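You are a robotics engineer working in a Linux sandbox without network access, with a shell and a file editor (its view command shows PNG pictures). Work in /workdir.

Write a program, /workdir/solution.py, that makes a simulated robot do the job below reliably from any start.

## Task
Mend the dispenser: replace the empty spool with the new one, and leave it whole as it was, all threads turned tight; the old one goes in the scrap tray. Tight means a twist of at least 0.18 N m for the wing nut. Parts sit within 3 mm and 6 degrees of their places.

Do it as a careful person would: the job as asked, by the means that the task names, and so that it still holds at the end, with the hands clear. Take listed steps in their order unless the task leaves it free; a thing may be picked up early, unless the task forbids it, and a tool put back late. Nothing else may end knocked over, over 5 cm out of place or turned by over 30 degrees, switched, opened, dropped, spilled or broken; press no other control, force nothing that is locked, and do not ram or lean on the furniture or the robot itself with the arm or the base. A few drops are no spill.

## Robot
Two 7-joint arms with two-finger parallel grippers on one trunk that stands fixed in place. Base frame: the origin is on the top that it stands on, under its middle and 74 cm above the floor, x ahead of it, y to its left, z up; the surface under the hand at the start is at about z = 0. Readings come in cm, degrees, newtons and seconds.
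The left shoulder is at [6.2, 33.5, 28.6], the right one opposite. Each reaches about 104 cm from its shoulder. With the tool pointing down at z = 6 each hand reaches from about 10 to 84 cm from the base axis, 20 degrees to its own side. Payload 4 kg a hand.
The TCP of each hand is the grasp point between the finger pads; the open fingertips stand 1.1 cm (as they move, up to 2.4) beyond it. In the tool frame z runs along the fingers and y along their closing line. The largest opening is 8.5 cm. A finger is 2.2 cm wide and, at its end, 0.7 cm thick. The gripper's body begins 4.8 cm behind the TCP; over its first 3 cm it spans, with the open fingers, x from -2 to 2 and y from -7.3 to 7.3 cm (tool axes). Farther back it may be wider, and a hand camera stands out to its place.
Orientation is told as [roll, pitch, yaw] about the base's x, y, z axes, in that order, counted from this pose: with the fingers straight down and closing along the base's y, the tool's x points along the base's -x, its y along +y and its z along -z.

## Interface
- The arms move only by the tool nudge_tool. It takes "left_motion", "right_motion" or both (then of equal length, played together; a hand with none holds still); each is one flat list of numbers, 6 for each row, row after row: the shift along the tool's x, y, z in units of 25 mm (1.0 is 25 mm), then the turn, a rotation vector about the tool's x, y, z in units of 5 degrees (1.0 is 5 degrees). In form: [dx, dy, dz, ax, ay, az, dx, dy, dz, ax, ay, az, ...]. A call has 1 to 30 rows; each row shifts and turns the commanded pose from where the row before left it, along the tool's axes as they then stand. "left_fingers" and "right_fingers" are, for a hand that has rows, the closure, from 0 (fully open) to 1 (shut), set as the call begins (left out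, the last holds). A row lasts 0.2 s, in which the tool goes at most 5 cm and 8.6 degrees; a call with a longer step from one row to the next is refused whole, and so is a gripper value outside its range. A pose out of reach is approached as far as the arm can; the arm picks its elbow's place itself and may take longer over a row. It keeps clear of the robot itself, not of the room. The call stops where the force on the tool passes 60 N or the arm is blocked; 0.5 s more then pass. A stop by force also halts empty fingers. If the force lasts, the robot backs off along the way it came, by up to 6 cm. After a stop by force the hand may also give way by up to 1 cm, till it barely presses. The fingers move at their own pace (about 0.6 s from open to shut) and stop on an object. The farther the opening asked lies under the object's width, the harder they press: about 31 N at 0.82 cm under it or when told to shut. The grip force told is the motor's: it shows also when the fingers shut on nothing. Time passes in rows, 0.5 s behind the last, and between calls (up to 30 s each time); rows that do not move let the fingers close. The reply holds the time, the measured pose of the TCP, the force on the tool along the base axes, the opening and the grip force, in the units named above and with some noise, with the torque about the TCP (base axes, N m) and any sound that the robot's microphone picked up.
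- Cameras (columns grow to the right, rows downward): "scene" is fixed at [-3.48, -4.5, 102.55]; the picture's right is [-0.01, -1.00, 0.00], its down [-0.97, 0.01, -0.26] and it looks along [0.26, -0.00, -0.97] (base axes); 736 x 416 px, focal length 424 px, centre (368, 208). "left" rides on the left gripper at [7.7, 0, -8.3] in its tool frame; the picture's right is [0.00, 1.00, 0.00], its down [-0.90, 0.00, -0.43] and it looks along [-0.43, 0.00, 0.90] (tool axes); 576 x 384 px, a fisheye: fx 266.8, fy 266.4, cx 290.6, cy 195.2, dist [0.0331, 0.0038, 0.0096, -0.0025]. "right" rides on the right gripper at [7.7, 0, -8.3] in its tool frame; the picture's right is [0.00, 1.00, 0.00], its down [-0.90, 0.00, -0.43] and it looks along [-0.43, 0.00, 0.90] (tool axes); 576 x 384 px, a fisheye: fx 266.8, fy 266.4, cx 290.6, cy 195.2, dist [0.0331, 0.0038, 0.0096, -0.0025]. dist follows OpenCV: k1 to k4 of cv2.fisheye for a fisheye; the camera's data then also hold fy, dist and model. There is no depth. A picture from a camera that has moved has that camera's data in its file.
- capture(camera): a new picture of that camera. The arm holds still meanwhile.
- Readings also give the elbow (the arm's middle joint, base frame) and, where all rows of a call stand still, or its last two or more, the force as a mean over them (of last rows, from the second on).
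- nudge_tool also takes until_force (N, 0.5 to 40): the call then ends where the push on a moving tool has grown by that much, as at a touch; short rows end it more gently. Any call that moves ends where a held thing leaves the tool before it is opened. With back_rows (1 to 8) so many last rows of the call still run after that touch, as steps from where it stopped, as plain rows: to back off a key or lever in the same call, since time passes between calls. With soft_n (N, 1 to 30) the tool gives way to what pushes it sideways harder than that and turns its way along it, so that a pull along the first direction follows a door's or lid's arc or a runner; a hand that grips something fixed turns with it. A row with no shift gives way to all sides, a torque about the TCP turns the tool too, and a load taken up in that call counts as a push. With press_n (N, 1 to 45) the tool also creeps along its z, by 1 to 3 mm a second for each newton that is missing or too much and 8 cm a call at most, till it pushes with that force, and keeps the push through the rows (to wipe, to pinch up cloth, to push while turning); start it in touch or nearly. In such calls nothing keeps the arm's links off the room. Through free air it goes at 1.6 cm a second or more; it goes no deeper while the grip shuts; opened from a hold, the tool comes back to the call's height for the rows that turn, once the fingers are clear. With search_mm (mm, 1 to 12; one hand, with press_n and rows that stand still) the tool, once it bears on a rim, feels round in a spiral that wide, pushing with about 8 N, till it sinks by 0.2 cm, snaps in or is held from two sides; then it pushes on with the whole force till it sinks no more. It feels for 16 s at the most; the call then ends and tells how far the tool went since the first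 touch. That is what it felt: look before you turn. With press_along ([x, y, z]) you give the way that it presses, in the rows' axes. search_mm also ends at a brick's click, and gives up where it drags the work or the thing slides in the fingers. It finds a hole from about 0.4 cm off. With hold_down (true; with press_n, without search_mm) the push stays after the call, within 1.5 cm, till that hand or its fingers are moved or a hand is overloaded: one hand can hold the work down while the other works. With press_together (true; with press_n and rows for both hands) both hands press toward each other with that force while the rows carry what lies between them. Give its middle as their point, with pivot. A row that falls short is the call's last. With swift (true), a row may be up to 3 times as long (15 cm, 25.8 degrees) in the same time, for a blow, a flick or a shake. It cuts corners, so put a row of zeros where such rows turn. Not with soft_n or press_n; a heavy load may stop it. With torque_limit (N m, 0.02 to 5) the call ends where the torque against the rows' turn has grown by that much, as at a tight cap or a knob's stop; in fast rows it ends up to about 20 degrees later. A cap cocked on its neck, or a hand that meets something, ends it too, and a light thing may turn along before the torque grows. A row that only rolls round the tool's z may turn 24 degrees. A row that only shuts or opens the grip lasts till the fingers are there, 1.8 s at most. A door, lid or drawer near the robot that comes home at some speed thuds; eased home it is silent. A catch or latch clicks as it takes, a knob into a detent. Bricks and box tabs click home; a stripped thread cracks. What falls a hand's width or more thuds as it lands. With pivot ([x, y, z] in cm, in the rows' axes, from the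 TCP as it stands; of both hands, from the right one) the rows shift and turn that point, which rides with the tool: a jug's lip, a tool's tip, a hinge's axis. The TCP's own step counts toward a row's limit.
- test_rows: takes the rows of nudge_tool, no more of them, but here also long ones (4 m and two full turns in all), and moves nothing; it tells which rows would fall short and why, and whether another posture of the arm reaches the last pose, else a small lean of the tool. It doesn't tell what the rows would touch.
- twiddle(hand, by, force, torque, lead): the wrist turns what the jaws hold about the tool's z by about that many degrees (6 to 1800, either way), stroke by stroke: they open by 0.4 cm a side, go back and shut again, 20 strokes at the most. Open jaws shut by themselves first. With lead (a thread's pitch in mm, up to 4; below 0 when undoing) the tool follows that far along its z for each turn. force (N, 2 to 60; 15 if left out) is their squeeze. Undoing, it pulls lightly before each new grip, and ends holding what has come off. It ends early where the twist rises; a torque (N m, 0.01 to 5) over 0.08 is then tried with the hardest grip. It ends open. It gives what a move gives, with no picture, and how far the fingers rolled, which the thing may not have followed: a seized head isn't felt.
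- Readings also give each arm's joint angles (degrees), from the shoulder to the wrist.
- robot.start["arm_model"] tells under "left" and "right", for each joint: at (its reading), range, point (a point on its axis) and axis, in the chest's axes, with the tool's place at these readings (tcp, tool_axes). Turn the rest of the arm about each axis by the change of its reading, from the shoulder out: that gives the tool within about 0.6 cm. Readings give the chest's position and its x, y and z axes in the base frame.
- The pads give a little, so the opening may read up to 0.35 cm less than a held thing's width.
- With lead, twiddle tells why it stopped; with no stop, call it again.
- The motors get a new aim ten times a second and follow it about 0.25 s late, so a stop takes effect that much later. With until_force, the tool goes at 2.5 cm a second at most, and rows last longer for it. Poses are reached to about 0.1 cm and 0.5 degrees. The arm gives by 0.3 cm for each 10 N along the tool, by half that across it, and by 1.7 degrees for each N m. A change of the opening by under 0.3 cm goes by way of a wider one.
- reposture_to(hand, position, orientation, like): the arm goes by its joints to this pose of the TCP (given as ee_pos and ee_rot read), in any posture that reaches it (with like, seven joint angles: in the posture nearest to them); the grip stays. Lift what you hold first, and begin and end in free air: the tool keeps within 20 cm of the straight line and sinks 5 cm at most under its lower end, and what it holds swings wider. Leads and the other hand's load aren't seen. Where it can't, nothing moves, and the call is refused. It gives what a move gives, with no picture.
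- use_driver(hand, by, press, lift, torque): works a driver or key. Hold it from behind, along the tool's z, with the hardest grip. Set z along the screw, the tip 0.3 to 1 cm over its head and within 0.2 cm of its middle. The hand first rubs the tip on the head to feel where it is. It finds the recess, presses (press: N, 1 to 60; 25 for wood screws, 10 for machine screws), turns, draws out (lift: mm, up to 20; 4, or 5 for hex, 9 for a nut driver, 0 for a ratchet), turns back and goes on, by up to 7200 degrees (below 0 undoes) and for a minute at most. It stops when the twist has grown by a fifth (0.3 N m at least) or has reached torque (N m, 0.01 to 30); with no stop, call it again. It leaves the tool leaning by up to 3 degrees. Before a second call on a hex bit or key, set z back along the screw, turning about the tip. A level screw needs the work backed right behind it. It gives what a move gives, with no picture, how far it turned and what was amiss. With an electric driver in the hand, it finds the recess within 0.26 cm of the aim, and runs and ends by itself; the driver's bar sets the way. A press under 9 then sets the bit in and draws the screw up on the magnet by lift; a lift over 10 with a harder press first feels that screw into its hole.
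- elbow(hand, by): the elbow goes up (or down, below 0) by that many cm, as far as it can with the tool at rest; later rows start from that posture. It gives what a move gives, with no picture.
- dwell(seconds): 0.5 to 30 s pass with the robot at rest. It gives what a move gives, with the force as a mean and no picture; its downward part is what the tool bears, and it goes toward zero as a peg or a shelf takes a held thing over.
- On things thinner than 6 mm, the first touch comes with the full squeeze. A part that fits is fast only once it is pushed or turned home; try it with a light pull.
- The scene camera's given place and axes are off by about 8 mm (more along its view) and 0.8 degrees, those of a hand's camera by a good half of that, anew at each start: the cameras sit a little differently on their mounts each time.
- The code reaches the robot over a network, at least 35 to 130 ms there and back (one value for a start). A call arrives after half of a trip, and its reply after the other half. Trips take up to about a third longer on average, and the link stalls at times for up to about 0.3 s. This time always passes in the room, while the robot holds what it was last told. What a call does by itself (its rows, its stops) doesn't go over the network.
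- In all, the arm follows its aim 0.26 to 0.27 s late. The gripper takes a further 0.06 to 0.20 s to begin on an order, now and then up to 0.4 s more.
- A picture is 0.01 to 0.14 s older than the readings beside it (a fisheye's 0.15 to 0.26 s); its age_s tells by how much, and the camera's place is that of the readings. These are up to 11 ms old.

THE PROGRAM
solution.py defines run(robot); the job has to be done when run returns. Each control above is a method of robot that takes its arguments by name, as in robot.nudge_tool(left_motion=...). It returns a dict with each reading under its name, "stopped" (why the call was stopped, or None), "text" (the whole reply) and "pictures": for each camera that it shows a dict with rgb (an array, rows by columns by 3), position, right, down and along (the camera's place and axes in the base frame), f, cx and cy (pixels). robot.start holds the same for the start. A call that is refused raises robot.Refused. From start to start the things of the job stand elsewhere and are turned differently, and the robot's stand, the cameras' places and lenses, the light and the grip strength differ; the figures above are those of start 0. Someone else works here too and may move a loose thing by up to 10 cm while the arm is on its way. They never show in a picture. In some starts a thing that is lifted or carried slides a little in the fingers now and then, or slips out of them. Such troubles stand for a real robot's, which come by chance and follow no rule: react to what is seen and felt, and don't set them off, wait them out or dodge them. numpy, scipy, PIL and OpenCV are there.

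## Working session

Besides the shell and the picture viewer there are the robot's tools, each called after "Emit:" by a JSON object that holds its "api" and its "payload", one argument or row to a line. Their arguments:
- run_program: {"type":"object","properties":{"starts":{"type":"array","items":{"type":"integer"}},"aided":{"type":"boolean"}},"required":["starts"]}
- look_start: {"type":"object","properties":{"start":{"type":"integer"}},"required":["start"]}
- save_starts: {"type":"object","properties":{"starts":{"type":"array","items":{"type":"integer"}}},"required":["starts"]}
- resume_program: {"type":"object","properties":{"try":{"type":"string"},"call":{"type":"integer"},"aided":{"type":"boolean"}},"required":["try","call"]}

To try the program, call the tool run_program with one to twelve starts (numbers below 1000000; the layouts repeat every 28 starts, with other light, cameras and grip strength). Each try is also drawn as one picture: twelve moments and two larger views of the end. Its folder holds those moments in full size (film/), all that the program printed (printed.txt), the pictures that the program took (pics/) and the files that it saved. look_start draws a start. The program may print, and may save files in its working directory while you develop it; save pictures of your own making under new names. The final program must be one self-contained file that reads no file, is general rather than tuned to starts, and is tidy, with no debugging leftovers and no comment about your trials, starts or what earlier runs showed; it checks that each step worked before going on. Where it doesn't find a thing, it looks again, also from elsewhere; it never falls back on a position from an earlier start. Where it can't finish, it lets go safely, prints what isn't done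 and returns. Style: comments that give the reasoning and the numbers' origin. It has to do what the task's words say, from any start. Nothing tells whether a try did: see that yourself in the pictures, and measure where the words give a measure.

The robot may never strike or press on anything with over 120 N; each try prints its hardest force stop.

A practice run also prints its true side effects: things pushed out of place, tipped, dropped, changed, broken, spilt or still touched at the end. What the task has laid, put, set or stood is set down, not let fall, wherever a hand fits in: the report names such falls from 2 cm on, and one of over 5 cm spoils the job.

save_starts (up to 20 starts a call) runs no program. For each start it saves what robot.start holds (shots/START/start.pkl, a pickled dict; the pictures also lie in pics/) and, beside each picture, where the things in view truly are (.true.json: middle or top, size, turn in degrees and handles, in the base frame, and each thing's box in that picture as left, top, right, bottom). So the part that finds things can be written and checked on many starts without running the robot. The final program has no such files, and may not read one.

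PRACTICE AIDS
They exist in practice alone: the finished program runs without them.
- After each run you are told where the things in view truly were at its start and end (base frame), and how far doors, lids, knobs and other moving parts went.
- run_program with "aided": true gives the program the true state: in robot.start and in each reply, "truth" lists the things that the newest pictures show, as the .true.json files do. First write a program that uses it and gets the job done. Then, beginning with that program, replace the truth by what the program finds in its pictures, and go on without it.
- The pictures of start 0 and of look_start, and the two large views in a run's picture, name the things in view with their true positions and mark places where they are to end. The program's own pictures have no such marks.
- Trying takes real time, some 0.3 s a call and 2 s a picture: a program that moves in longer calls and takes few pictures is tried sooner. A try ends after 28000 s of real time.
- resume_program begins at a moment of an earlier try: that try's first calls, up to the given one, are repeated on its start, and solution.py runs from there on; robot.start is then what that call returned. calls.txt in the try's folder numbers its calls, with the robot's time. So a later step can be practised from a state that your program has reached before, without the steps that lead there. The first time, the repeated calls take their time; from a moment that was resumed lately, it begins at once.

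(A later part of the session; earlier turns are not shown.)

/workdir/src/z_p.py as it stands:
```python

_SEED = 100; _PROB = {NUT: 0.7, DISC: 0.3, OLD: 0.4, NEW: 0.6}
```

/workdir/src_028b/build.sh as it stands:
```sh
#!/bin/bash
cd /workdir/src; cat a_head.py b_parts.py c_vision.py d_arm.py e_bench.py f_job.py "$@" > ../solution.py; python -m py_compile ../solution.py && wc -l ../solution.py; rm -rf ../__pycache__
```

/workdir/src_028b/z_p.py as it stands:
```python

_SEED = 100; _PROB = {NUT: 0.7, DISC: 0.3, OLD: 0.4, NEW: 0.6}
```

```bash
cd /workdir && rm -rf src_029 && cp -r src src_029 && echo '
_SEED = 200; _PROB = {NUT: 0.35, DISC: 0.15, OLD: 0.2, NEW: 0.3}' > src/z_p.py && src/build.sh z_debug.py z_p.py z_fault.py
```

```text
1587 ../solution.py
```

Emit:
{"api": "run_program", "payload": {
  "starts": [55,41,42,43,44,45,46,47,48,49,50,51],
  "aided": true
}}

```text
start 55: the program crashed; ended at 6 s after 4 calls; force stops 0; side effects: none; picture: runs/029_start55/film.png
truly, at the start (base frame, cm): dispenser foot middle [31.7, -48.3, 4.9], turned -109.0 degrees; spool middle [34.2, -66.3, 2.9], turned -139.0 degrees; brake disc middle [31.7, -48.3, 8.5], turned -109.0 degrees; wing nut middle [31.7, -48.3, 10.2], turned -109.0 degrees; empty spool middle [31.7, -48.3, 5.0], turned -109.0 degrees; scrap tray top [28.5, -23.0, 0.4], turned -90.0 degrees; leaflet middle [55.8, -49.3, 13.3], turned -92.0 degrees; two-hole stopper middle [34.5, 1.5, 0.7], turned -55.0 degrees; stock carton middle [60.5, 20.0, 5.0], turned -93.0 degrees; strap buckle middle [28.0, -5.5, 0.7], turned -30.0 degrees; case lid middle [41.5, 18.0, 2.5], turned -88.0 degrees; scrap tray middle [28.5, -23.0, 1.3], turned -90.0 degrees; ball stopper middle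 [21.5, 1.0, 1.1], turned -90.0 degrees
truly, at the end (base frame, cm): dispenser foot middle [31.7, -48.3, 4.9], turned -109.0 degrees; spool middle [34.2, -66.3, 2.9], turned -139.0 degrees; brake disc middle [31.7, -48.3, 8.5], turned -109.0 degrees; wing nut middle [31.7, -48.3, 10.2], turned -109.0 degrees; empty spool middle [31.7, -48.3, 5.0], turned -109.0 degrees; scrap tray top [28.5, -23.0, 0.4], turned -90.0 degrees; leaflet middle [55.8, -49.3, 13.3], turned -92.0 degrees; two-hole stopper middle [34.5, 1.5, 0.7], turned -55.0 degrees; stock carton middle [60.5, 20.0, 5.0], turned -93.0 degrees; strap buckle middle [28.0, -5.5, 0.7], turned -30.0 degrees; case lid middle [41.5, 18.0, 2.5], turned -88.0 degrees; scrap tray middle [28.5, -23.0, 1.3], turned -90.0 degrees; ball stopper middle [21.5, 1.0, 1.1], turned -90.0 degrees
Traceback (most recent call last):
  File "solution.py", line 1558, in run
    try: _run(_Spy(robot))
         ~~~~^^^^^^^^^^^^^
  File "solution.py", line 1466, in run
    step()
    ~~~~^^
  File "solution.py", line 1509, in g
    try: r = f(self, *a, **k)
             ~^^^^^^^^^^^^^^^
  File "solution.py", line 1028, in survey
    for guess in self.guesses(STACK, ahead, [overview, ([self.look()], arm.p, 42)]):
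                 ~~~~~~~~~~~~^^^^^^^^^^^^^^^^^^^^^^^^^^^^^^^^^^^^^^^^^^^^^^^^^^^^^^
  File "solution.py", line 944, in guesses
    for guess in self.candidates(views, part, place, radius):
                 ~~~~~~~~~~~~~~~^^^^^^^^^^^^^^^^^^^^^^^^^^^^
  File "solution.py", line 1509, in g
    try: r = f(self, *a, **k)
             ~^^^^^^^^^^^^^^^
  File "solution.py", line 926, in candidates
    return [body for _, body in sorted(found, key=rank, reverse=True)]
                                ~~~~~~^^^^^^^^^^^^^^^^^^^^^^^^^^^^^^^
  File "solution.py", line 919, in rank
    perch = np.interp(self.bench.perch(body), [0.1, 0.4, 9], [0, 0.15, 0.3])
                      ~~~~~~~~~~~~~~~~^^^^^^
  File "solution.py", line 752, in perch
    return 0 if self.on_spindle(body) else body.bottom
                ~~~~~~~~~~~~~~~^^^^^^
  File "solution.py", line 748, in on_spindle
    return apart(body.middle, self.bodies[FOOT].p) < 1 and body.bottom > 1.7
                              ~~~~~~~~~~~^^^^^^
KeyError: Part(name='dispenser', height=1.5, width=13.0, least=0.4, drums=[(6.48, 0.55, 1.13)], rings=(), wires=(), leans=((0, 0),), tint=('red', 0.3, 1))

start 41: the program crashed; ended at 5 s after 4 calls; force stops 0; side effects: none; picture: runs/029_start41/film.png
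truly, at the start (base frame, cm): dispenser foot middle [22.1, -56.0, 4.9], turned -100.0 degrees; spool middle [24.6, -75.9, 2.9], turned 52.0 degrees; brake disc middle [22.1, -56.0, 8.5], turned -100.0 degrees; wing nut middle [22.1, -56.0, 10.2], turned -100.0 degrees; empty spool middle [22.1, -56.0, 5.0], turned -100.0 degrees; scrap tray top [28.5, -33.0, 0.4], turned -90.0 degrees; stock carton middle [60.5, 10.0, 5.0], turned -93.0 degrees; case lid middle [41.5, 8.0, 2.5], turned -88.0 degrees; two-hole stopper middle [34.5, -8.5, 0.7], turned -55.0 degrees; sample case middle [25.5, 8.0, 1.1], turned -90.0 degrees; strap buckle middle [28.0, -15.5, 0.7], turned -30.0 degrees
truly, at the end (base frame, cm): dispenser foot middle [22.1, -56.0, 4.9], turned -100.0 degrees; spool middle [24.6, -75.9, 2.9], turned 52.0 degrees; brake disc middle [22.1, -56.0, 8.5], turned -100.0 degrees; wing nut middle [22.1, -56.0, 10.2], turned -100.0 degrees; empty spool middle [22.1, -56.0, 5.0], turned -100.0 degrees; scrap tray top [28.5, -33.0, 0.4], turned -90.0 degrees; stock carton middle [60.5, 10.0, 5.0], turned -93.0 degrees; case lid middle [41.5, 8.0, 2.5], turned -88.0 degrees; two-hole stopper middle [34.5, -8.5, 0.7], turned -55.0 degrees; sample case middle [25.5, 8.0, 1.1], turned -90.0 degrees; strap buckle middle [28.0, -15.5, 0.7], turned -30.0 degrees
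Traceback (most recent call last):
  File "solution.py", line 1558, in run
    try: _run(_Spy(robot))
         ~~~~^^^^^^^^^^^^^
  File "solution.py", line 1466, in run
    step()
    ~~~~^^
  File "solution.py", line 1509, in g
    try: r = f(self, *a, **k)
             ~^^^^^^^^^^^^^^^
  File "solution.py", line 1028, in survey
    for guess in self.guesses(STACK, ahead, [overview, ([self.look()], arm.p, 42)]):
                 ~~~~~~~~~~~~^^^^^^^^^^^^^^^^^^^^^^^^^^^^^^^^^^^^^^^^^^^^^^^^^^^^^^
  File "solution.py", line 944, in guesses
    for guess in self.candidates(views, part, place, radius):
                 ~~~~~~~~~~~~~~~^^^^^^^^^^^^^^^^^^^^^^^^^^^^
  File "solution.py", line 1509, in g
    try: r = f(self, *a, **k)
             ~^^^^^^^^^^^^^^^
  File "solution.py", line 926, in candidates
    return [body for _, body in sorted(found, key=rank, reverse=True)]
                                ~~~~~~^^^^^^^^^^^^^^^^^^^^^^^^^^^^^^^
  File "solution.py", line 919, in rank
    perch = np.interp(self.bench.perch(body), [0.1, 0.4, 9], [0, 0.15, 0.3])
                      ~~~~~~~~~~~~~~~~^^^^^^
  File "solution.py", line 752, in perch
    return 0 if self.on_spindle(body) else body.bottom
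                ~~~~~~~~~~~~~~~^^^^^^
  File "solution.py", line 748, in on_spindle
    return apart(body.middle, self.bodies[FOOT].p) < 1 and body.bottom > 1.7
                              ~~~~~~~~~~~^^^^^^
KeyError: Part(name='dispenser', height=1.5, width=13.0, least=0.4, drums=[(6.48, 0.55, 1.13)], rings=(), wires=(), leans=((0, 0),), tint=('red', 0.3, 1))

start 42: the program crashed; ended at 6 s after 4 calls; force stops 0; side effects: none; picture: runs/029_start42/film.png
truly, at the start (base frame, cm): dispenser foot middle [20.8, -53.7, 4.9], turned -95.0 degrees; spool middle [25.6, -69.4, 2.9], turned -106.0 degrees; brake disc middle [20.8, -53.7, 8.5], turned -95.0 degrees; wing nut middle [20.8, -53.7, 10.2], turned -95.0 degrees; empty spool middle [20.8, -53.7, 5.0], turned -95.0 degrees; scrap tray top [33.5, -33.0, 0.4], turned -90.0 degrees; two-hole stopper middle [39.5, -8.5, 0.7], turned -55.0 degrees; case lid middle [46.5, 8.0, 2.5], turned -88.0 degrees; strap buckle middle [33.0, -15.5, 0.7], turned -30.0 degrees; ball stopper middle [26.5, -9.0, 1.1], turned -90.0 degrees; sample case middle [30.5, 8.0, 1.1], turned -90.0 degrees; leaflet middle [56.2, -42.9, 13.3], turned -103.0 degrees; stock carton middle [65.5, 10.0, 5.0], turned -93.0 degrees; scrap tray middle [33.5, -33.0, 1.3], turned -90.0 degrees
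truly, at the end (base frame, cm): dispenser foot middle [20.8, -53.7, 4.9], turned -95.0 degrees; spool middle [25.6, -69.4, 2.9], turned -106.0 degrees; brake disc middle [20.8, -53.7, 8.5], turned -95.0 degrees; wing nut middle [20.8, -53.7, 10.2], turned -95.0 degrees; empty spool middle [20.8, -53.7, 5.0], turned -95.0 degrees; scrap tray top [33.5, -33.0, 0.4], turned -90.0 degrees; two-hole stopper middle [39.5, -8.5, 0.7], turned -55.0 degrees; case lid middle [46.5, 8.0, 2.5], turned -88.0 degrees; strap buckle middle [33.0, -15.5, 0.7], turned -30.0 degrees; ball stopper middle [26.5, -9.0, 1.1], turned -90.0 degrees; sample case middle [30.5, 8.0, 1.1], turned -90.0 degrees; leaflet middle [56.2, -42.9, 13.3], turned -103.0 degrees; stock carton middle [65.5, 10.0, 5.0], turned -93.0 degrees; scrap tray middle [33.5, -33.0, 1.3], turned -90.0 degrees
Traceback (most recent call last):
  File "solution.py", line 1558, in run
    try: _run(_Spy(robot))
         ~~~~^^^^^^^^^^^^^
  File "solution.py", line 1466, in run
    step()
    ~~~~^^
  File "solution.py", line 1509, in g
    try: r = f(self, *a, **k)
             ~^^^^^^^^^^^^^^^
  File "solution.py", line 1028, in survey
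    for guess in self.guesses(STACK, ahead, [overview, ([self.look()], arm.p, 42)]):
                 ~~~~~~~~~~~~^^^^^^^^^^^^^^^^^^^^^^^^^^^^^^^^^^^^^^^^^^^^^^^^^^^^^^
  File "solution.py", line 944, in guesses
    for guess in self.candidates(views, part, place, radius):
                 ~~~~~~~~~~~~~~~^^^^^^^^^^^^^^^^^^^^^^^^^^^^
  File "solution.py", line 1509, in g
    try: r = f(self, *a, **k)
             ~^^^^^^^^^^^^^^^
  File "solution.py", line 926, in candidates
    return [body for _, body in sorted(found, key=rank, reverse=True)]
                                ~~~~~~^^^^^^^^^^^^^^^^^^^^^^^^^^^^^^^
  File "solution.py", line 919, in rank
    perch = np.interp(self.bench.perch(body), [0.1, 0.4, 9], [0, 0.15, 0.3])
                      ~~~~~~~~~~~~~~~~^^^^^^
  File "solution.py", line 752, in perch
    return 0 if self.on_spindle(body) else body.bottom
                ~~~~~~~~~~~~~~~^^^^^^
  File "solution.py", line 748, in on_spindle
    return apart(body.middle, self.bodies[FOOT].p) < 1 and body.bottom > 1.7
                              ~~~~~~~~~~~^^^^^^
KeyError: Part(name='dispenser', height=1.5, width=13.0, least=0.4, drums=[(6.48, 0.55, 1.13)], rings=(), wires=(), leans=((0, 0),), tint=('red', 0.3, 1))

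start 43: the program crashed; ended at 6 s after 4 calls; force stops 0; side effects: none; picture: runs/029_start43/film.png
truly, at the start (base frame, cm): dispenser foot middle [22.8, -47.5, 4.9], turned -132.0 degrees; spool middle [13.4, -63.2, 2.9], turned -151.0 degrees; brake disc middle [22.8, -47.5, 8.5], turned -132.0 degrees; wing nut middle [22.8, -47.5, 10.2], turned -132.0 degrees; empty spool middle [22.8, -47.5, 5.0], turned -132.0 degrees; scrap tray top [23.5, -28.0, 0.4], turned -90.0 degrees; leaflet middle [49.4, -45.8, 13.3], turned -96.0 degrees; stock carton middle [55.5, 15.0, 5.0], turned -93.0 degrees; case lid middle [36.5, 13.0, 2.5], turned -88.0 degrees; two-hole stopper middle [29.5, -3.5, 0.7], turned -55.0 degrees
truly, at the end (base frame, cm): dispenser foot middle [22.8, -47.5, 4.9], turned -132.0 degrees; spool middle [13.4, -63.2, 2.9], turned -151.0 degrees; brake disc middle [22.8, -47.5, 8.5], turned -132.0 degrees; wing nut middle [22.8, -47.5, 10.2], turned -132.0 degrees; empty spool middle [22.8, -47.5, 5.0], turned -132.0 degrees; scrap tray top [23.5, -28.0, 0.4], turned -90.0 degrees; leaflet middle [49.4, -45.8, 13.3], turned -96.0 degrees; stock carton middle [55.5, 15.0, 5.0], turned -93.0 degrees; case lid middle [36.5, 13.0, 2.5], turned -88.0 degrees; two-hole stopper middle [29.5, -3.5, 0.7], turned -55.0 degrees
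Traceback (most recent call last):
  File "solution.py", line 1558, in run
    try: _run(_Spy(robot))
         ~~~~^^^^^^^^^^^^^
  File "solution.py", line 1466, in run
    step()
    ~~~~^^
  File "solution.py", line 1509, in g
    try: r = f(self, *a, **k)
             ~^^^^^^^^^^^^^^^
  File "solution.py", line 1028, in survey
    for guess in self.guesses(STACK, ahead, [overview, ([self.look()], arm.p, 42)]):
                 ~~~~~~~~~~~~^^^^^^^^^^^^^^^^^^^^^^^^^^^^^^^^^^^^^^^^^^^^^^^^^^^^^^
  File "solution.py", line 944, in guesses
    for guess in self.candidates(views, part, place, radius):
                 ~~~~~~~~~~~~~~~^^^^^^^^^^^^^^^^^^^^^^^^^^^^
  File "solution.py", line 1509, in g
    try: r = f(self, *a, **k)
             ~^^^^^^^^^^^^^^^
  File "solution.py", line 926, in candidates
    return [body for _, body in sorted(found, key=rank, reverse=True)]
                                ~~~~~~^^^^^^^^^^^^^^^^^^^^^^^^^^^^^^^
  File "solution.py", line 919, in rank
    perch = np.interp(self.bench.perch(body), [0.1, 0.4, 9], [0, 0.15, 0.3])
                      ~~~~~~~~~~~~~~~~^^^^^^
  File "solution.py", line 752, in perch
    return 0 if self.on_spindle(body) else body.bottom
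                ~~~~~~~~~~~~~~~^^^^^^
  File "solution.py", line 748, in on_spindle
    return apart(body.middle, self.bodies[FOOT].p) < 1 and body.bottom > 1.7
                              ~~~~~~~~~~~^^^^^^
KeyError: Part(name='dispenser', height=1.5, width=13.0, least=0.4, drums=[(6.48, 0.55, 1.13)], rings=(), wires=(), leans=((0, 0),), tint=('red', 0.3, 1))

start 44: the program crashed; ended at 6 s after 4 calls; force stops 0; side effects: none; picture: runs/029_start44/film.png
truly, at the start (base frame, cm): dispenser foot middle [23.7, -48.8, 4.9], turned -158.0 degrees; spool middle [37.8, -66.4, 2.9], turned -75.0 degrees; brake disc middle [23.7, -48.8, 8.5], turned -158.0 degrees; wing nut middle [23.7, -48.8, 10.2], turned -158.0 degrees; empty spool middle [23.7, -48.8, 5.0], turned -158.0 degrees; scrap tray top [33.5, -28.0, 0.4], turned -90.0 degrees; leaflet middle [55.0, -54.3, 13.3], turned -82.0 degrees; case lid middle [46.5, 13.0, 2.5], turned -88.0 degrees; two-hole stopper middle [39.5, -3.5, 0.7], turned -55.0 degrees; strap buckle middle [33.0, -10.5, 0.7], turned -30.0 degrees; stock carton middle [65.5, 15.0, 5.0], turned -93.0 degrees; ball stopper middle [26.5, -4.0, 1.1], turned -90.0 degrees; sample case middle [30.5, 13.0, 1.1], turned -90.0 degrees; scrap tray middle [33.5, -28.0, 1.3], turned -90.0 degrees
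truly, at the end (base frame, cm): dispenser foot middle [23.7, -48.8, 4.9], turned -158.0 degrees; spool middle [37.8, -66.4, 2.9], turned -75.0 degrees; brake disc middle [23.7, -48.8, 8.5], turned -158.0 degrees; wing nut middle [23.7, -48.8, 10.2], turned -158.0 degrees; empty spool middle [23.7, -48.8, 5.0], turned -158.0 degrees; scrap tray top [33.5, -28.0, 0.4], turned -90.0 degrees; leaflet middle [55.0, -54.3, 13.3], turned -82.0 degrees; case lid middle [46.5, 13.0, 2.5], turned -88.0 degrees; two-hole stopper middle [39.5, -3.5, 0.7], turned -55.0 degrees; strap buckle middle [33.0, -10.5, 0.7], turned -30.0 degrees; stock carton middle [65.5, 15.0, 5.0], turned -93.0 degrees; ball stopper middle [26.5, -4.0, 1.1], turned -90.0 degrees; sample case middle [30.5, 13.0, 1.1], turned -90.0 degrees
Traceback (most recent call last):
  File "solution.py", line 1558, in run
    try: _run(_Spy(robot))
         ~~~~^^^^^^^^^^^^^
  File "solution.py", line 1466, in run
    step()
    ~~~~^^
  File "solution.py", line 1509, in g
    try: r = f(self, *a, **k)
             ~^^^^^^^^^^^^^^^
  File "solution.py", line 1028, in survey
    for guess in self.guesses(STACK, ahead, [overview, ([self.look()], arm.p, 42)]):
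                 ~~~~~~~~~~~~^^^^^^^^^^^^^^^^^^^^^^^^^^^^^^^^^^^^^^^^^^^^^^^^^^^^^^
  File "solution.py", line 944, in guesses
    for guess in self.candidates(views, part, place, radius):
                 ~~~~~~~~~~~~~~~^^^^^^^^^^^^^^^^^^^^^^^^^^^^
  File "solution.py", line 1509, in g
    try: r = f(self, *a, **k)
             ~^^^^^^^^^^^^^^^
  File "solution.py", line 926, in candidates
    return [body for _, body in sorted(found, key=rank, reverse=True)]
                                ~~~~~~^^^^^^^^^^^^^^^^^^^^^^^^^^^^^^^
  File "solution.py", line 919, in rank
    perch = np.interp(self.bench.perch(body), [0.1, 0.4, 9], [0, 0.15, 0.3])
                      ~~~~~~~~~~~~~~~~^^^^^^
  File "solution.py", line 752, in perch
    return 0 if self.on_spindle(body) else body.bottom
                ~~~~~~~~~~~~~~~^^^^^^
  File "solution.py", line 748, in on_spindle
    return apart(body.middle, self.bodies[FOOT].p) < 1 and body.bottom > 1.7
                              ~~~~~~~~~~~^^^^^^
KeyError: Part(name='dispenser', height=1.5, width=13.0, least=0.4, drums=[(6.48, 0.55, 1.13)], rings=(), wires=(), leans=((0, 0),), tint=('red', 0.3, 1))

start 45: the program crashed; ended at 6 s after 4 calls; force stops 0; side effects: none; picture: runs/029_start45/film.png
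truly, at the start (base frame, cm): dispenser foot middle [23.6, -5.1, 4.9], turned -78.0 degrees; spool middle [26.3, -20.6, 2.9], turned 9.0 degrees; brake disc middle [23.6, -5.1, 8.5], turned -78.0 degrees; wing nut middle [23.6, -5.1, 10.2], turned -78.0 degrees; empty spool middle [23.6, -5.1, 5.0], turned -78.0 degrees; scrap tray top [33.5, 12.0, 0.4], turned -90.0 degrees; scrap tray middle [33.5, 12.0, 1.3], turned -90.0 degrees; leaflet middle [60.7, 2.0, 13.3], turned -92.0 degrees; strap buckle middle [33.0, 29.5, 0.7], turned -30.0 degrees
truly, at the end (base frame, cm): dispenser foot middle [23.6, -5.1, 4.9], turned -78.0 degrees; spool middle [26.3, -20.6, 2.9], turned 9.0 degrees; brake disc middle [23.6, -5.1, 8.5], turned -78.0 degrees; wing nut middle [23.6, -5.1, 10.2], turned -78.0 degrees; empty spool middle [23.6, -5.1, 5.0], turned -78.0 degrees; scrap tray top [33.5, 12.0, 0.4], turned -90.0 degrees; scrap tray middle [33.5, 12.0, 1.3], turned -90.0 degrees; leaflet middle [60.7, 2.0, 13.3], turned -92.0 degrees; strap buckle middle [33.0, 29.5, 0.7], turned -30.0 degrees
Traceback (most recent call last):
  File "solution.py", line 1558, in run
    try: _run(_Spy(robot))
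         ~~~~^^^^^^^^^^^^^
  File "solution.py", line 1466, in run
    step()
    ~~~~^^
  File "solution.py", line 1509, in g
    try: r = f(self, *a, **k)
             ~^^^^^^^^^^^^^^^
  File "solution.py", line 1028, in survey
    for guess in self.guesses(STACK, ahead, [overview, ([self.look()], arm.p, 42)]):
                 ~~~~~~~~~~~~^^^^^^^^^^^^^^^^^^^^^^^^^^^^^^^^^^^^^^^^^^^^^^^^^^^^^^
  File "solution.py", line 944, in guesses
    for guess in self.candidates(views, part, place, radius):
                 ~~~~~~~~~~~~~~~^^^^^^^^^^^^^^^^^^^^^^^^^^^^
  File "solution.py", line 1509, in g
    try: r = f(self, *a, **k)
             ~^^^^^^^^^^^^^^^
  File "solution.py", line 926, in candidates
    return [body for _, body in sorted(found, key=rank, reverse=True)]
                                ~~~~~~^^^^^^^^^^^^^^^^^^^^^^^^^^^^^^^
  File "solution.py", line 919, in rank
    perch = np.interp(self.bench.perch(body), [0.1, 0.4, 9], [0, 0.15, 0.3])
                      ~~~~~~~~~~~~~~~~^^^^^^
  File "solution.py", line 752, in perch
    return 0 if self.on_spindle(body) else body.bottom
                ~~~~~~~~~~~~~~~^^^^^^
  File "solution.py", line 748, in on_spindle
    return apart(body.middle, self.bodies[FOOT].p) < 1 and body.bottom > 1.7
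                              ~~~~~~~~~~~^^^^^^
KeyError: Part(name='dispenser', height=1.5, width=13.0, least=0.4, drums=[(6.48, 0.55, 1.13)], rings=(), wires=(), leans=((0, 0),), tint=('red', 0.3, 1))

start 46: the program crashed; ended at 6 s after 4 calls; force stops 0; side effects: none; picture: runs/029_start46/film.png
truly, at the start (base frame, cm): dispenser foot middle [24.7, -46.6, 4.9], turned -127.0 degrees; spool middle [25.1, -65.1, 2.9], turned 7.0 degrees; brake disc middle [24.7, -46.6, 8.5], turned -127.0 degrees; wing nut middle [24.7, -46.6, 10.2], turned -127.0 degrees; empty spool middle [24.7, -46.6, 5.0], turned -127.0 degrees; scrap tray top [28.5, -23.0, 0.4], turned -90.0 degrees; leaflet middle [53.9, -54.1, 13.3], turned -94.0 degrees; two-hole stopper middle [34.5, 1.5, 0.7], turned -55.0 degrees; case lid middle [41.5, 18.0, 2.5], turned -88.0 degrees; strap buckle middle [28.0, -5.5, 0.7], turned -30.0 degrees; stock carton middle [60.5, 20.0, 5.0], turned -93.0 degrees; ball stopper middle [21.5, 1.0, 1.1], turned -90.0 degrees
truly, at the end (base frame, cm): dispenser foot middle [24.7, -46.6, 4.9], turned -127.0 degrees; spool middle [25.1, -65.1, 2.9], turned 7.0 degrees; brake disc middle [24.7, -46.6, 8.5], turned -127.0 degrees; wing nut middle [24.7, -46.6, 10.2], turned -127.0 degrees; empty spool middle [24.7, -46.6, 5.0], turned -127.0 degrees; scrap tray top [28.5, -23.0, 0.4], turned -90.0 degrees; leaflet middle [53.9, -54.1, 13.3], turned -94.0 degrees; two-hole stopper middle [34.5, 1.5, 0.7], turned -55.0 degrees; case lid middle [41.5, 18.0, 2.5], turned -88.0 degrees; strap buckle middle [28.0, -5.5, 0.7], turned -30.0 degrees; stock carton middle [60.5, 20.0, 5.0], turned -93.0 degrees; ball stopper middle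 [21.5, 1.0, 1.1], turned -90.0 degrees
Traceback (most recent call last):
  File "solution.py", line 1558, in run
    try: _run(_Spy(robot))
         ~~~~^^^^^^^^^^^^^
  File "solution.py", line 1466, in run
    step()
    ~~~~^^
  File "solution.py", line 1509, in g
    try: r = f(self, *a, **k)
             ~^^^^^^^^^^^^^^^
  File "solution.py", line 1028, in survey
    for guess in self.guesses(STACK, ahead, [overview, ([self.look()], arm.p, 42)]):
                 ~~~~~~~~~~~~^^^^^^^^^^^^^^^^^^^^^^^^^^^^^^^^^^^^^^^^^^^^^^^^^^^^^^
  File "solution.py", line 944, in guesses
    for guess in self.candidates(views, part, place, radius):
                 ~~~~~~~~~~~~~~~^^^^^^^^^^^^^^^^^^^^^^^^^^^^
  File "solution.py", line 1509, in g
    try: r = f(self, *a, **k)
             ~^^^^^^^^^^^^^^^
  File "solution.py", line 926, in candidates
    return [body for _, body in sorted(found, key=rank, reverse=True)]
                                ~~~~~~^^^^^^^^^^^^^^^^^^^^^^^^^^^^^^^
  File "solution.py", line 919, in rank
    perch = np.interp(self.bench.perch(body), [0.1, 0.4, 9], [0, 0.15, 0.3])
                      ~~~~~~~~~~~~~~~~^^^^^^
  File "solution.py", line 752, in perch
    return 0 if self.on_spindle(body) else body.bottom
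                ~~~~~~~~~~~~~~~^^^^^^
  File "solution.py", line 748, in on_spindle
    return apart(body.middle, self.bodies[FOOT].p) < 1 and body.bottom > 1.7
                              ~~~~~~~~~~~^^^^^^
KeyError: Part(name='dispenser', height=1.5, width=13.0, least=0.4, drums=[(6.48, 0.55, 1.13)], rings=(), wires=(), leans=((0, 0),), tint=('red', 0.3, 1))

start 47: the program crashed; ended at 7 s after 4 calls; force stops 0; side effects: none; picture: runs/029_start47/film.png
truly, at the start (base frame, cm): dispenser foot middle [23.7, -5.2, 4.9], turned -67.0 degrees; spool middle [34.8, -20.0, 2.9], turned 156.0 degrees; brake disc middle [23.7, -5.2, 8.5], turned -67.0 degrees; wing nut middle [23.7, -5.2, 10.2], turned -67.0 degrees; empty spool middle [23.7, -5.2, 5.0], turned -67.0 degrees; scrap tray top [33.5, 12.0, 0.4], turned -90.0 degrees; leaflet middle [52.9, -21.7, 13.3], turned -96.0 degrees; scrap tray middle [33.5, 12.0, 1.3], turned -90.0 degrees; strap buckle middle [33.0, 29.5, 0.7], turned -30.0 degrees; two-hole stopper middle [39.5, 36.5, 0.7], turned -55.0 degrees
truly, at the end (base frame, cm): dispenser foot middle [23.7, -5.2, 4.9], turned -67.0 degrees; spool middle [34.8, -20.0, 2.9], turned 156.0 degrees; brake disc middle [23.7, -5.2, 8.5], turned -67.0 degrees; wing nut middle [23.7, -5.2, 10.2], turned -67.0 degrees; empty spool middle [23.7, -5.2, 5.0], turned -67.0 degrees; scrap tray top [33.5, 12.0, 0.4], turned -90.0 degrees; leaflet middle [52.9, -21.7, 13.3], turned -96.0 degrees; scrap tray middle [33.5, 12.0, 1.3], turned -90.0 degrees; strap buckle middle [33.0, 29.5, 0.7], turned -30.0 degrees; two-hole stopper middle [39.5, 36.5, 0.7], turned -55.0 degrees
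Traceback (most recent call last):
  File "solution.py", line 1558, in run
    try: _run(_Spy(robot))
         ~~~~^^^^^^^^^^^^^
  File "solution.py", line 1466, in run
    step()
    ~~~~^^
  File "solution.py", line 1509, in g
    try: r = f(self, *a, **k)
             ~^^^^^^^^^^^^^^^
  File "solution.py", line 1028, in survey
    for guess in self.guesses(STACK, ahead, [overview, ([self.look()], arm.p, 42)]):
                 ~~~~~~~~~~~~^^^^^^^^^^^^^^^^^^^^^^^^^^^^^^^^^^^^^^^^^^^^^^^^^^^^^^
  File "solution.py", line 944, in guesses
    for guess in self.candidates(views, part, place, radius):
                 ~~~~~~~~~~~~~~~^^^^^^^^^^^^^^^^^^^^^^^^^^^^
  File "solution.py", line 1509, in g
    try: r = f(self, *a, **k)
             ~^^^^^^^^^^^^^^^
  File "solution.py", line 926, in candidates
    return [body for _, body in sorted(found, key=rank, reverse=True)]
                                ~~~~~~^^^^^^^^^^^^^^^^^^^^^^^^^^^^^^^
  File "solution.py", line 919, in rank
    perch = np.interp(self.bench.perch(body), [0.1, 0.4, 9], [0, 0.15, 0.3])
                      ~~~~~~~~~~~~~~~~^^^^^^
  File "solution.py", line 752, in perch
    return 0 if self.on_spindle(body) else body.bottom
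                ~~~~~~~~~~~~~~~^^^^^^
  File "solution.py", line 748, in on_spindle
    return apart(body.middle, self.bodies[FOOT].p) < 1 and body.bottom > 1.7
                              ~~~~~~~~~~~^^^^^^
KeyError: Part(name='dispenser', height=1.5, width=13.0, least=0.4, drums=[(6.48, 0.55, 1.13)], rings=(), wires=(), leans=((0, 0),), tint=('red', 0.3, 1))

start 48: the program crashed; ended at 6 s after 4 calls; force stops 0; side effects: none; picture: runs/029_start48/film.png
truly, at the start (base frame, cm): dispenser foot middle [30.2, -47.8, 4.9], turned -111.0 degrees; spool middle [19.1, -63.6, 2.9], turned 157.0 degrees; brake disc middle [30.2, -47.8, 8.5], turned -111.0 degrees; wing nut middle [30.2, -47.8, 10.2], turned -111.0 degrees; empty spool middle [30.2, -47.8, 5.0], turned -111.0 degrees; scrap tray top [28.5, -28.0, 0.4], turned -90.0 degrees; leaflet middle [53.9, -51.8, 13.3], turned -99.0 degrees; two-hole stopper middle [34.5, -3.5, 0.7], turned -55.0 degrees; case lid middle [41.5, 13.0, 2.5], turned -88.0 degrees; strap buckle middle [28.0, -10.5, 0.7], turned -30.0 degrees; stock carton middle [60.5, 15.0, 5.0], turned -93.0 degrees; scrap tray middle [28.5, -28.0, 1.3], turned -90.0 degrees; ball stopper middle [21.5, -4.0, 1.1], turned -90.0 degrees
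truly, at the end (base frame, cm): dispenser foot middle [30.2, -47.8, 4.9], turned -111.0 degrees; spool middle [19.1, -63.6, 2.9], turned 157.0 degrees; brake disc middle [30.2, -47.8, 8.5], turned -111.0 degrees; wing nut middle [30.2, -47.8, 10.2], turned -111.0 degrees; empty spool middle [30.2, -47.8, 5.0], turned -111.0 degrees; scrap tray top [28.5, -28.0, 0.4], turned -90.0 degrees; leaflet middle [53.9, -51.8, 13.3], turned -99.0 degrees; two-hole stopper middle [34.5, -3.5, 0.7], turned -55.0 degrees; case lid middle [41.5, 13.0, 2.5], turned -88.0 degrees; strap buckle middle [28.0, -10.5, 0.7], turned -30.0 degrees; stock carton middle [60.5, 15.0, 5.0], turned -93.0 degrees; scrap tray middle [28.5, -28.0, 1.3], turned -90.0 degrees; ball stopper middle [21.5, -4.0, 1.1], turned -90.0 degrees
Traceback (most recent call last):
  File "solution.py", line 1558, in run
    try: _run(_Spy(robot))
         ~~~~^^^^^^^^^^^^^
  File "solution.py", line 1466, in run
    step()
    ~~~~^^
  File "solution.py", line 1509, in g
    try: r = f(self, *a, **k)
             ~^^^^^^^^^^^^^^^
  File "solution.py", line 1028, in survey
    for guess in self.guesses(STACK, ahead, [overview, ([self.look()], arm.p, 42)]):
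                 ~~~~~~~~~~~~^^^^^^^^^^^^^^^^^^^^^^^^^^^^^^^^^^^^^^^^^^^^^^^^^^^^^^
  File "solution.py", line 944, in guesses
    for guess in self.candidates(views, part, place, radius):
                 ~~~~~~~~~~~~~~~^^^^^^^^^^^^^^^^^^^^^^^^^^^^
  File "solution.py", line 1509, in g
    try: r = f(self, *a, **k)
             ~^^^^^^^^^^^^^^^
  File "solution.py", line 926, in candidates
    return [body for _, body in sorted(found, key=rank, reverse=True)]
                                ~~~~~~^^^^^^^^^^^^^^^^^^^^^^^^^^^^^^^
  File "solution.py", line 919, in rank
    perch = np.interp(self.bench.perch(body), [0.1, 0.4, 9], [0, 0.15, 0.3])
                      ~~~~~~~~~~~~~~~~^^^^^^
  File "solution.py", line 752, in perch
    return 0 if self.on_spindle(body) else body.bottom
                ~~~~~~~~~~~~~~~^^^^^^
  File "solution.py", line 748, in on_spindle
    return apart(body.middle, self.bodies[FOOT].p) < 1 and body.bottom > 1.7
                              ~~~~~~~~~~~^^^^^^
KeyError: Part(name='dispenser', height=1.5, width=13.0, least=0.4, drums=[(6.48, 0.55, 1.13)], rings=(), wires=(), leans=((0, 0),), tint=('red', 0.3, 1))

start 49: the program crashed; ended at 6 s after 4 calls; force stops 0; side effects: none; picture: runs/029_start49/film.png
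truly, at the start (base frame, cm): dispenser foot middle [26.0, -43.7, 4.9], turned -91.0 degrees; spool middle [24.9, -63.0, 2.9], turned 27.0 degrees; brake disc middle [26.0, -43.7, 8.5], turned -91.0 degrees; wing nut middle [26.0, -43.7, 10.2], turned -91.0 degrees; empty spool middle [26.0, -43.7, 5.0], turned -91.0 degrees; scrap tray top [28.5, -23.0, 0.4], turned -90.0 degrees; two-hole stopper middle [34.5, 1.5, 0.7], turned -55.0 degrees; leaflet middle [56.3, -31.5, 13.3], turned -93.0 degrees; strap buckle middle [28.0, -5.5, 0.7], turned -30.0 degrees; scrap tray middle [28.5, -23.0, 1.3], turned -90.0 degrees; case lid middle [41.5, 18.0, 2.5], turned -88.0 degrees; ball stopper middle [21.5, 1.0, 1.1], turned -90.0 degrees; stock carton middle [60.5, 20.0, 5.0], turned -93.0 degrees; sample case middle [25.5, 18.0, 1.1], turned -90.0 degrees
truly, at the end (base frame, cm): dispenser foot middle [26.0, -43.7, 4.9], turned -91.0 degrees; spool middle [24.9, -63.0, 2.9], turned 27.0 degrees; brake disc middle [26.0, -43.7, 8.5], turned -91.0 degrees; wing nut middle [26.0, -43.7, 10.2], turned -91.0 degrees; empty spool middle [26.0, -43.7, 5.0], turned -91.0 degrees; scrap tray top [28.5, -23.0, 0.4], turned -90.0 degrees; two-hole stopper middle [34.5, 1.5, 0.7], turned -55.0 degrees; leaflet middle [56.3, -31.5, 13.3], turned -93.0 degrees; strap buckle middle [28.0, -5.5, 0.7], turned -30.0 degrees; scrap tray middle [28.5, -23.0, 1.3], turned -90.0 degrees; case lid middle [41.5, 18.0, 2.5], turned -88.0 degrees; ball stopper middle [21.5, 1.0, 1.1], turned -90.0 degrees; stock carton middle [60.5, 20.0, 5.0], turned -93.0 degrees; sample case middle [25.5, 18.0, 1.1], turned -90.0 degrees
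Traceback (most recent call last):
  File "solution.py", line 1558, in run
    try: _run(_Spy(robot))
         ~~~~^^^^^^^^^^^^^
  File "solution.py", line 1466, in run
    step()
    ~~~~^^
  File "solution.py", line 1509, in g
    try: r = f(self, *a, **k)
             ~^^^^^^^^^^^^^^^
  File "solution.py", line 1028, in survey
    for guess in self.guesses(STACK, ahead, [overview, ([self.look()], arm.p, 42)]):
                 ~~~~~~~~~~~~^^^^^^^^^^^^^^^^^^^^^^^^^^^^^^^^^^^^^^^^^^^^^^^^^^^^^^
  File "solution.py", line 944, in guesses
    for guess in self.candidates(views, part, place, radius):
                 ~~~~~~~~~~~~~~~^^^^^^^^^^^^^^^^^^^^^^^^^^^^
  File "solution.py", line 1509, in g
    try: r = f(self, *a, **k)
             ~^^^^^^^^^^^^^^^
  File "solution.py", line 926, in candidates
    return [body for _, body in sorted(found, key=rank, reverse=True)]
                                ~~~~~~^^^^^^^^^^^^^^^^^^^^^^^^^^^^^^^
  File "solution.py", line 919, in rank
    perch = np.interp(self.bench.perch(body), [0.1, 0.4, 9], [0, 0.15, 0.3])
                      ~~~~~~~~~~~~~~~~^^^^^^
  File "solution.py", line 752, in perch
    return 0 if self.on_spindle(body) else body.bottom
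                ~~~~~~~~~~~~~~~^^^^^^
  File "solution.py", line 748, in on_spindle
    return apart(body.middle, self.bodies[FOOT].p) < 1 and body.bottom > 1.7
                              ~~~~~~~~~~~^^^^^^
KeyError: Part(name='dispenser', height=1.5, width=13.0, least=0.4, drums=[(6.48, 0.55, 1.13)], rings=(), wires=(), leans=((0, 0),), tint=('red', 0.3, 1))

start 50: the program crashed; ended at 7 s after 4 calls; force stops 0; side effects: none; picture: runs/029_start50/film.png
truly, at the start (base frame, cm): dispenser foot middle [37.6, -16.3, 4.9], turned -112.0 degrees; spool middle [21.6, -16.7, 2.9], turned -102.0 degrees; brake disc middle [37.6, -16.3, 8.5], turned -112.0 degrees; wing nut middle [37.6, -16.3, 10.2], turned -112.0 degrees; empty spool middle [37.6, -16.3, 5.0], turned -112.0 degrees; scrap tray top [33.5, 12.0, 0.4], turned -90.0 degrees; leaflet middle [59.7, -13.5, 13.3], turned -93.0 degrees; scrap tray middle [33.5, 12.0, 1.3], turned -90.0 degrees; strap buckle middle [33.0, 29.5, 0.7], turned -30.0 degrees; two-hole stopper middle [39.5, 36.5, 0.7], turned -55.0 degrees
truly, at the end (base frame, cm): dispenser foot middle [37.6, -16.3, 4.9], turned -112.0 degrees; spool middle [21.6, -16.7, 2.9], turned -102.0 degrees; brake disc middle [37.6, -16.3, 8.5], turned -112.0 degrees; wing nut middle [37.6, -16.3, 10.2], turned -112.0 degrees; empty spool middle [37.6, -16.3, 5.0], turned -112.0 degrees; scrap tray top [33.5, 12.0, 0.4], turned -90.0 degrees; leaflet middle [59.7, -13.5, 13.3], turned -93.0 degrees; scrap tray middle [33.5, 12.0, 1.3], turned -90.0 degrees; strap buckle middle [33.0, 29.5, 0.7], turned -30.0 degrees; two-hole stopper middle [39.5, 36.5, 0.7], turned -55.0 degrees
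Traceback (most recent call last):
  File "solution.py", line 1558, in run
    try: _run(_Spy(robot))
         ~~~~^^^^^^^^^^^^^
  File "solution.py", line 1466, in run
    step()
    ~~~~^^
  File "solution.py", line 1509, in g
    try: r = f(self, *a, **k)
             ~^^^^^^^^^^^^^^^
  File "solution.py", line 1028, in survey
    for guess in self.guesses(STACK, ahead, [overview, ([self.look()], arm.p, 42)]):
                 ~~~~~~~~~~~~^^^^^^^^^^^^^^^^^^^^^^^^^^^^^^^^^^^^^^^^^^^^^^^^^^^^^^
  File "solution.py", line 944, in guesses
    for guess in self.candidates(views, part, place, radius):
                 ~~~~~~~~~~~~~~~^^^^^^^^^^^^^^^^^^^^^^^^^^^^
  File "solution.py", line 1509, in g
    try: r = f(self, *a, **k)
             ~^^^^^^^^^^^^^^^
  File "solution.py", line 926, in candidates
    return [body for _, body in sorted(found, key=rank, reverse=True)]
                                ~~~~~~^^^^^^^^^^^^^^^^^^^^^^^^^^^^^^^
  File "solution.py", line 919, in rank
    perch = np.interp(self.bench.perch(body), [0.1, 0.4, 9], [0, 0.15, 0.3])
                      ~~~~~~~~~~~~~~~~^^^^^^
  File "solution.py", line 752, in perch
    return 0 if self.on_spindle(body) else body.bottom
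                ~~~~~~~~~~~~~~~^^^^^^
  File "solution.py", line 748, in on_spindle
    return apart(body.middle, self.bodies[FOOT].p) < 1 and body.bottom > 1.7
                              ~~~~~~~~~~~^^^^^^
KeyError: Part(name='dispenser', height=1.5, width=13.0, least=0.4, drums=[(6.48, 0.55, 1.13)], rings=(), wires=(), leans=((0, 0),), tint=('red', 0.3, 1))

start 51: the program crashed; ended at 6 s after 4 calls; force stops 0; side effects: none; picture: runs/029_start51/film.png
truly, at the start (base frame, cm): dispenser foot middle [26.2, -3.1, 4.9], turned -141.0 degrees; spool middle [32.4, -18.4, 2.9], turned -73.0 degrees; brake disc middle [26.2, -3.1, 8.5], turned -141.0 degrees; wing nut middle [26.2, -3.1, 10.2], turned -141.0 degrees; empty spool middle [26.2, -3.1, 5.0], turned -141.0 degrees; scrap tray top [33.5, 22.0, 0.4], turned -90.0 degrees; leaflet middle [61.4, 3.5, 13.3], turned -92.0 degrees; scrap tray middle [33.5, 22.0, 1.3], turned -90.0 degrees; strap buckle middle [33.0, 39.5, 0.7], turned -30.0 degrees; two-hole stopper middle [39.5, 46.5, 0.7], turned -55.0 degrees; ball stopper middle [26.5, 46.0, 1.1], turned -90.0 degrees
truly, at the end (base frame, cm): dispenser foot middle [26.2, -3.1, 4.9], turned -141.0 degrees; spool middle [32.4, -18.4, 2.9], turned -73.0 degrees; brake disc middle [26.2, -3.1, 8.5], turned -141.0 degrees; wing nut middle [26.2, -3.1, 10.2], turned -141.0 degrees; empty spool middle [26.2, -3.1, 5.0], turned -141.0 degrees; scrap tray top [33.5, 22.0, 0.4], turned -90.0 degrees; leaflet middle [61.4, 3.5, 13.3], turned -92.0 degrees; scrap tray middle [33.5, 22.0, 1.3], turned -90.0 degrees; strap buckle middle [33.0, 39.5, 0.7], turned -30.0 degrees; two-hole stopper middle [39.5, 46.5, 0.7], turned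 -55.0 degrees; ball stopper middle [26.5, 46.0, 1.1], turned -90.0 degrees
Traceback (most recent call last):
  File "solution.py", line 1558, in run
    try: _run(_Spy(robot))
         ~~~~^^^^^^^^^^^^^
  File "solution.py", line 1466, in run
    step()
    ~~~~^^
  File "solution.py", line 1509, in g
    try: r = f(self, *a, **k)
             ~^^^^^^^^^^^^^^^
  File "solution.py", line 1028, in survey
    for guess in self.guesses(STACK, ahead, [overview, ([self.look()], arm.p, 42)]):
                 ~~~~~~~~~~~~^^^^^^^^^^^^^^^^^^^^^^^^^^^^^^^^^^^^^^^^^^^^^^^^^^^^^^
  File "solution.py", line 944, in guesses
    for guess in self.candidates(views, part, place, radius):
                 ~~~~~~~~~~~~~~~^^^^^^^^^^^^^^^^^^^^^^^^^^^^
  File "solution.py", line 1509, in g
    try: r = f(self, *a, **k)
             ~^^^^^^^^^^^^^^^
  File "solution.py", line 926, in candidates
    return [body for _, body in sorted(found, key=rank, reverse=True)]
                                ~~~~~~^^^^^^^^^^^^^^^^^^^^^^^^^^^^^^^
  File "solution.py", line 919, in rank
    perch = np.interp(self.bench.perch(body), [0.1, 0.4, 9], [0, 0.15, 0.3])
                      ~~~~~~~~~~~~~~~~^^^^^^
  File "solution.py", line 752, in perch
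    return 0 if self.on_spindle(body) else body.bottom
                ~~~~~~~~~~~~~~~^^^^^^
  File "solution.py", line 748, in on_spindle
    return apart(body.middle, self.bodies[FOOT].p) < 1 and body.bottom > 1.7
                              ~~~~~~~~~~~^^^^^^
KeyError: Part(name='dispenser', height=1.5, width=13.0, least=0.4, drums=[(6.48, 0.55, 1.13)], rings=(), wires=(), leans=((0, 0),), tint=('red', 0.3, 1))
```

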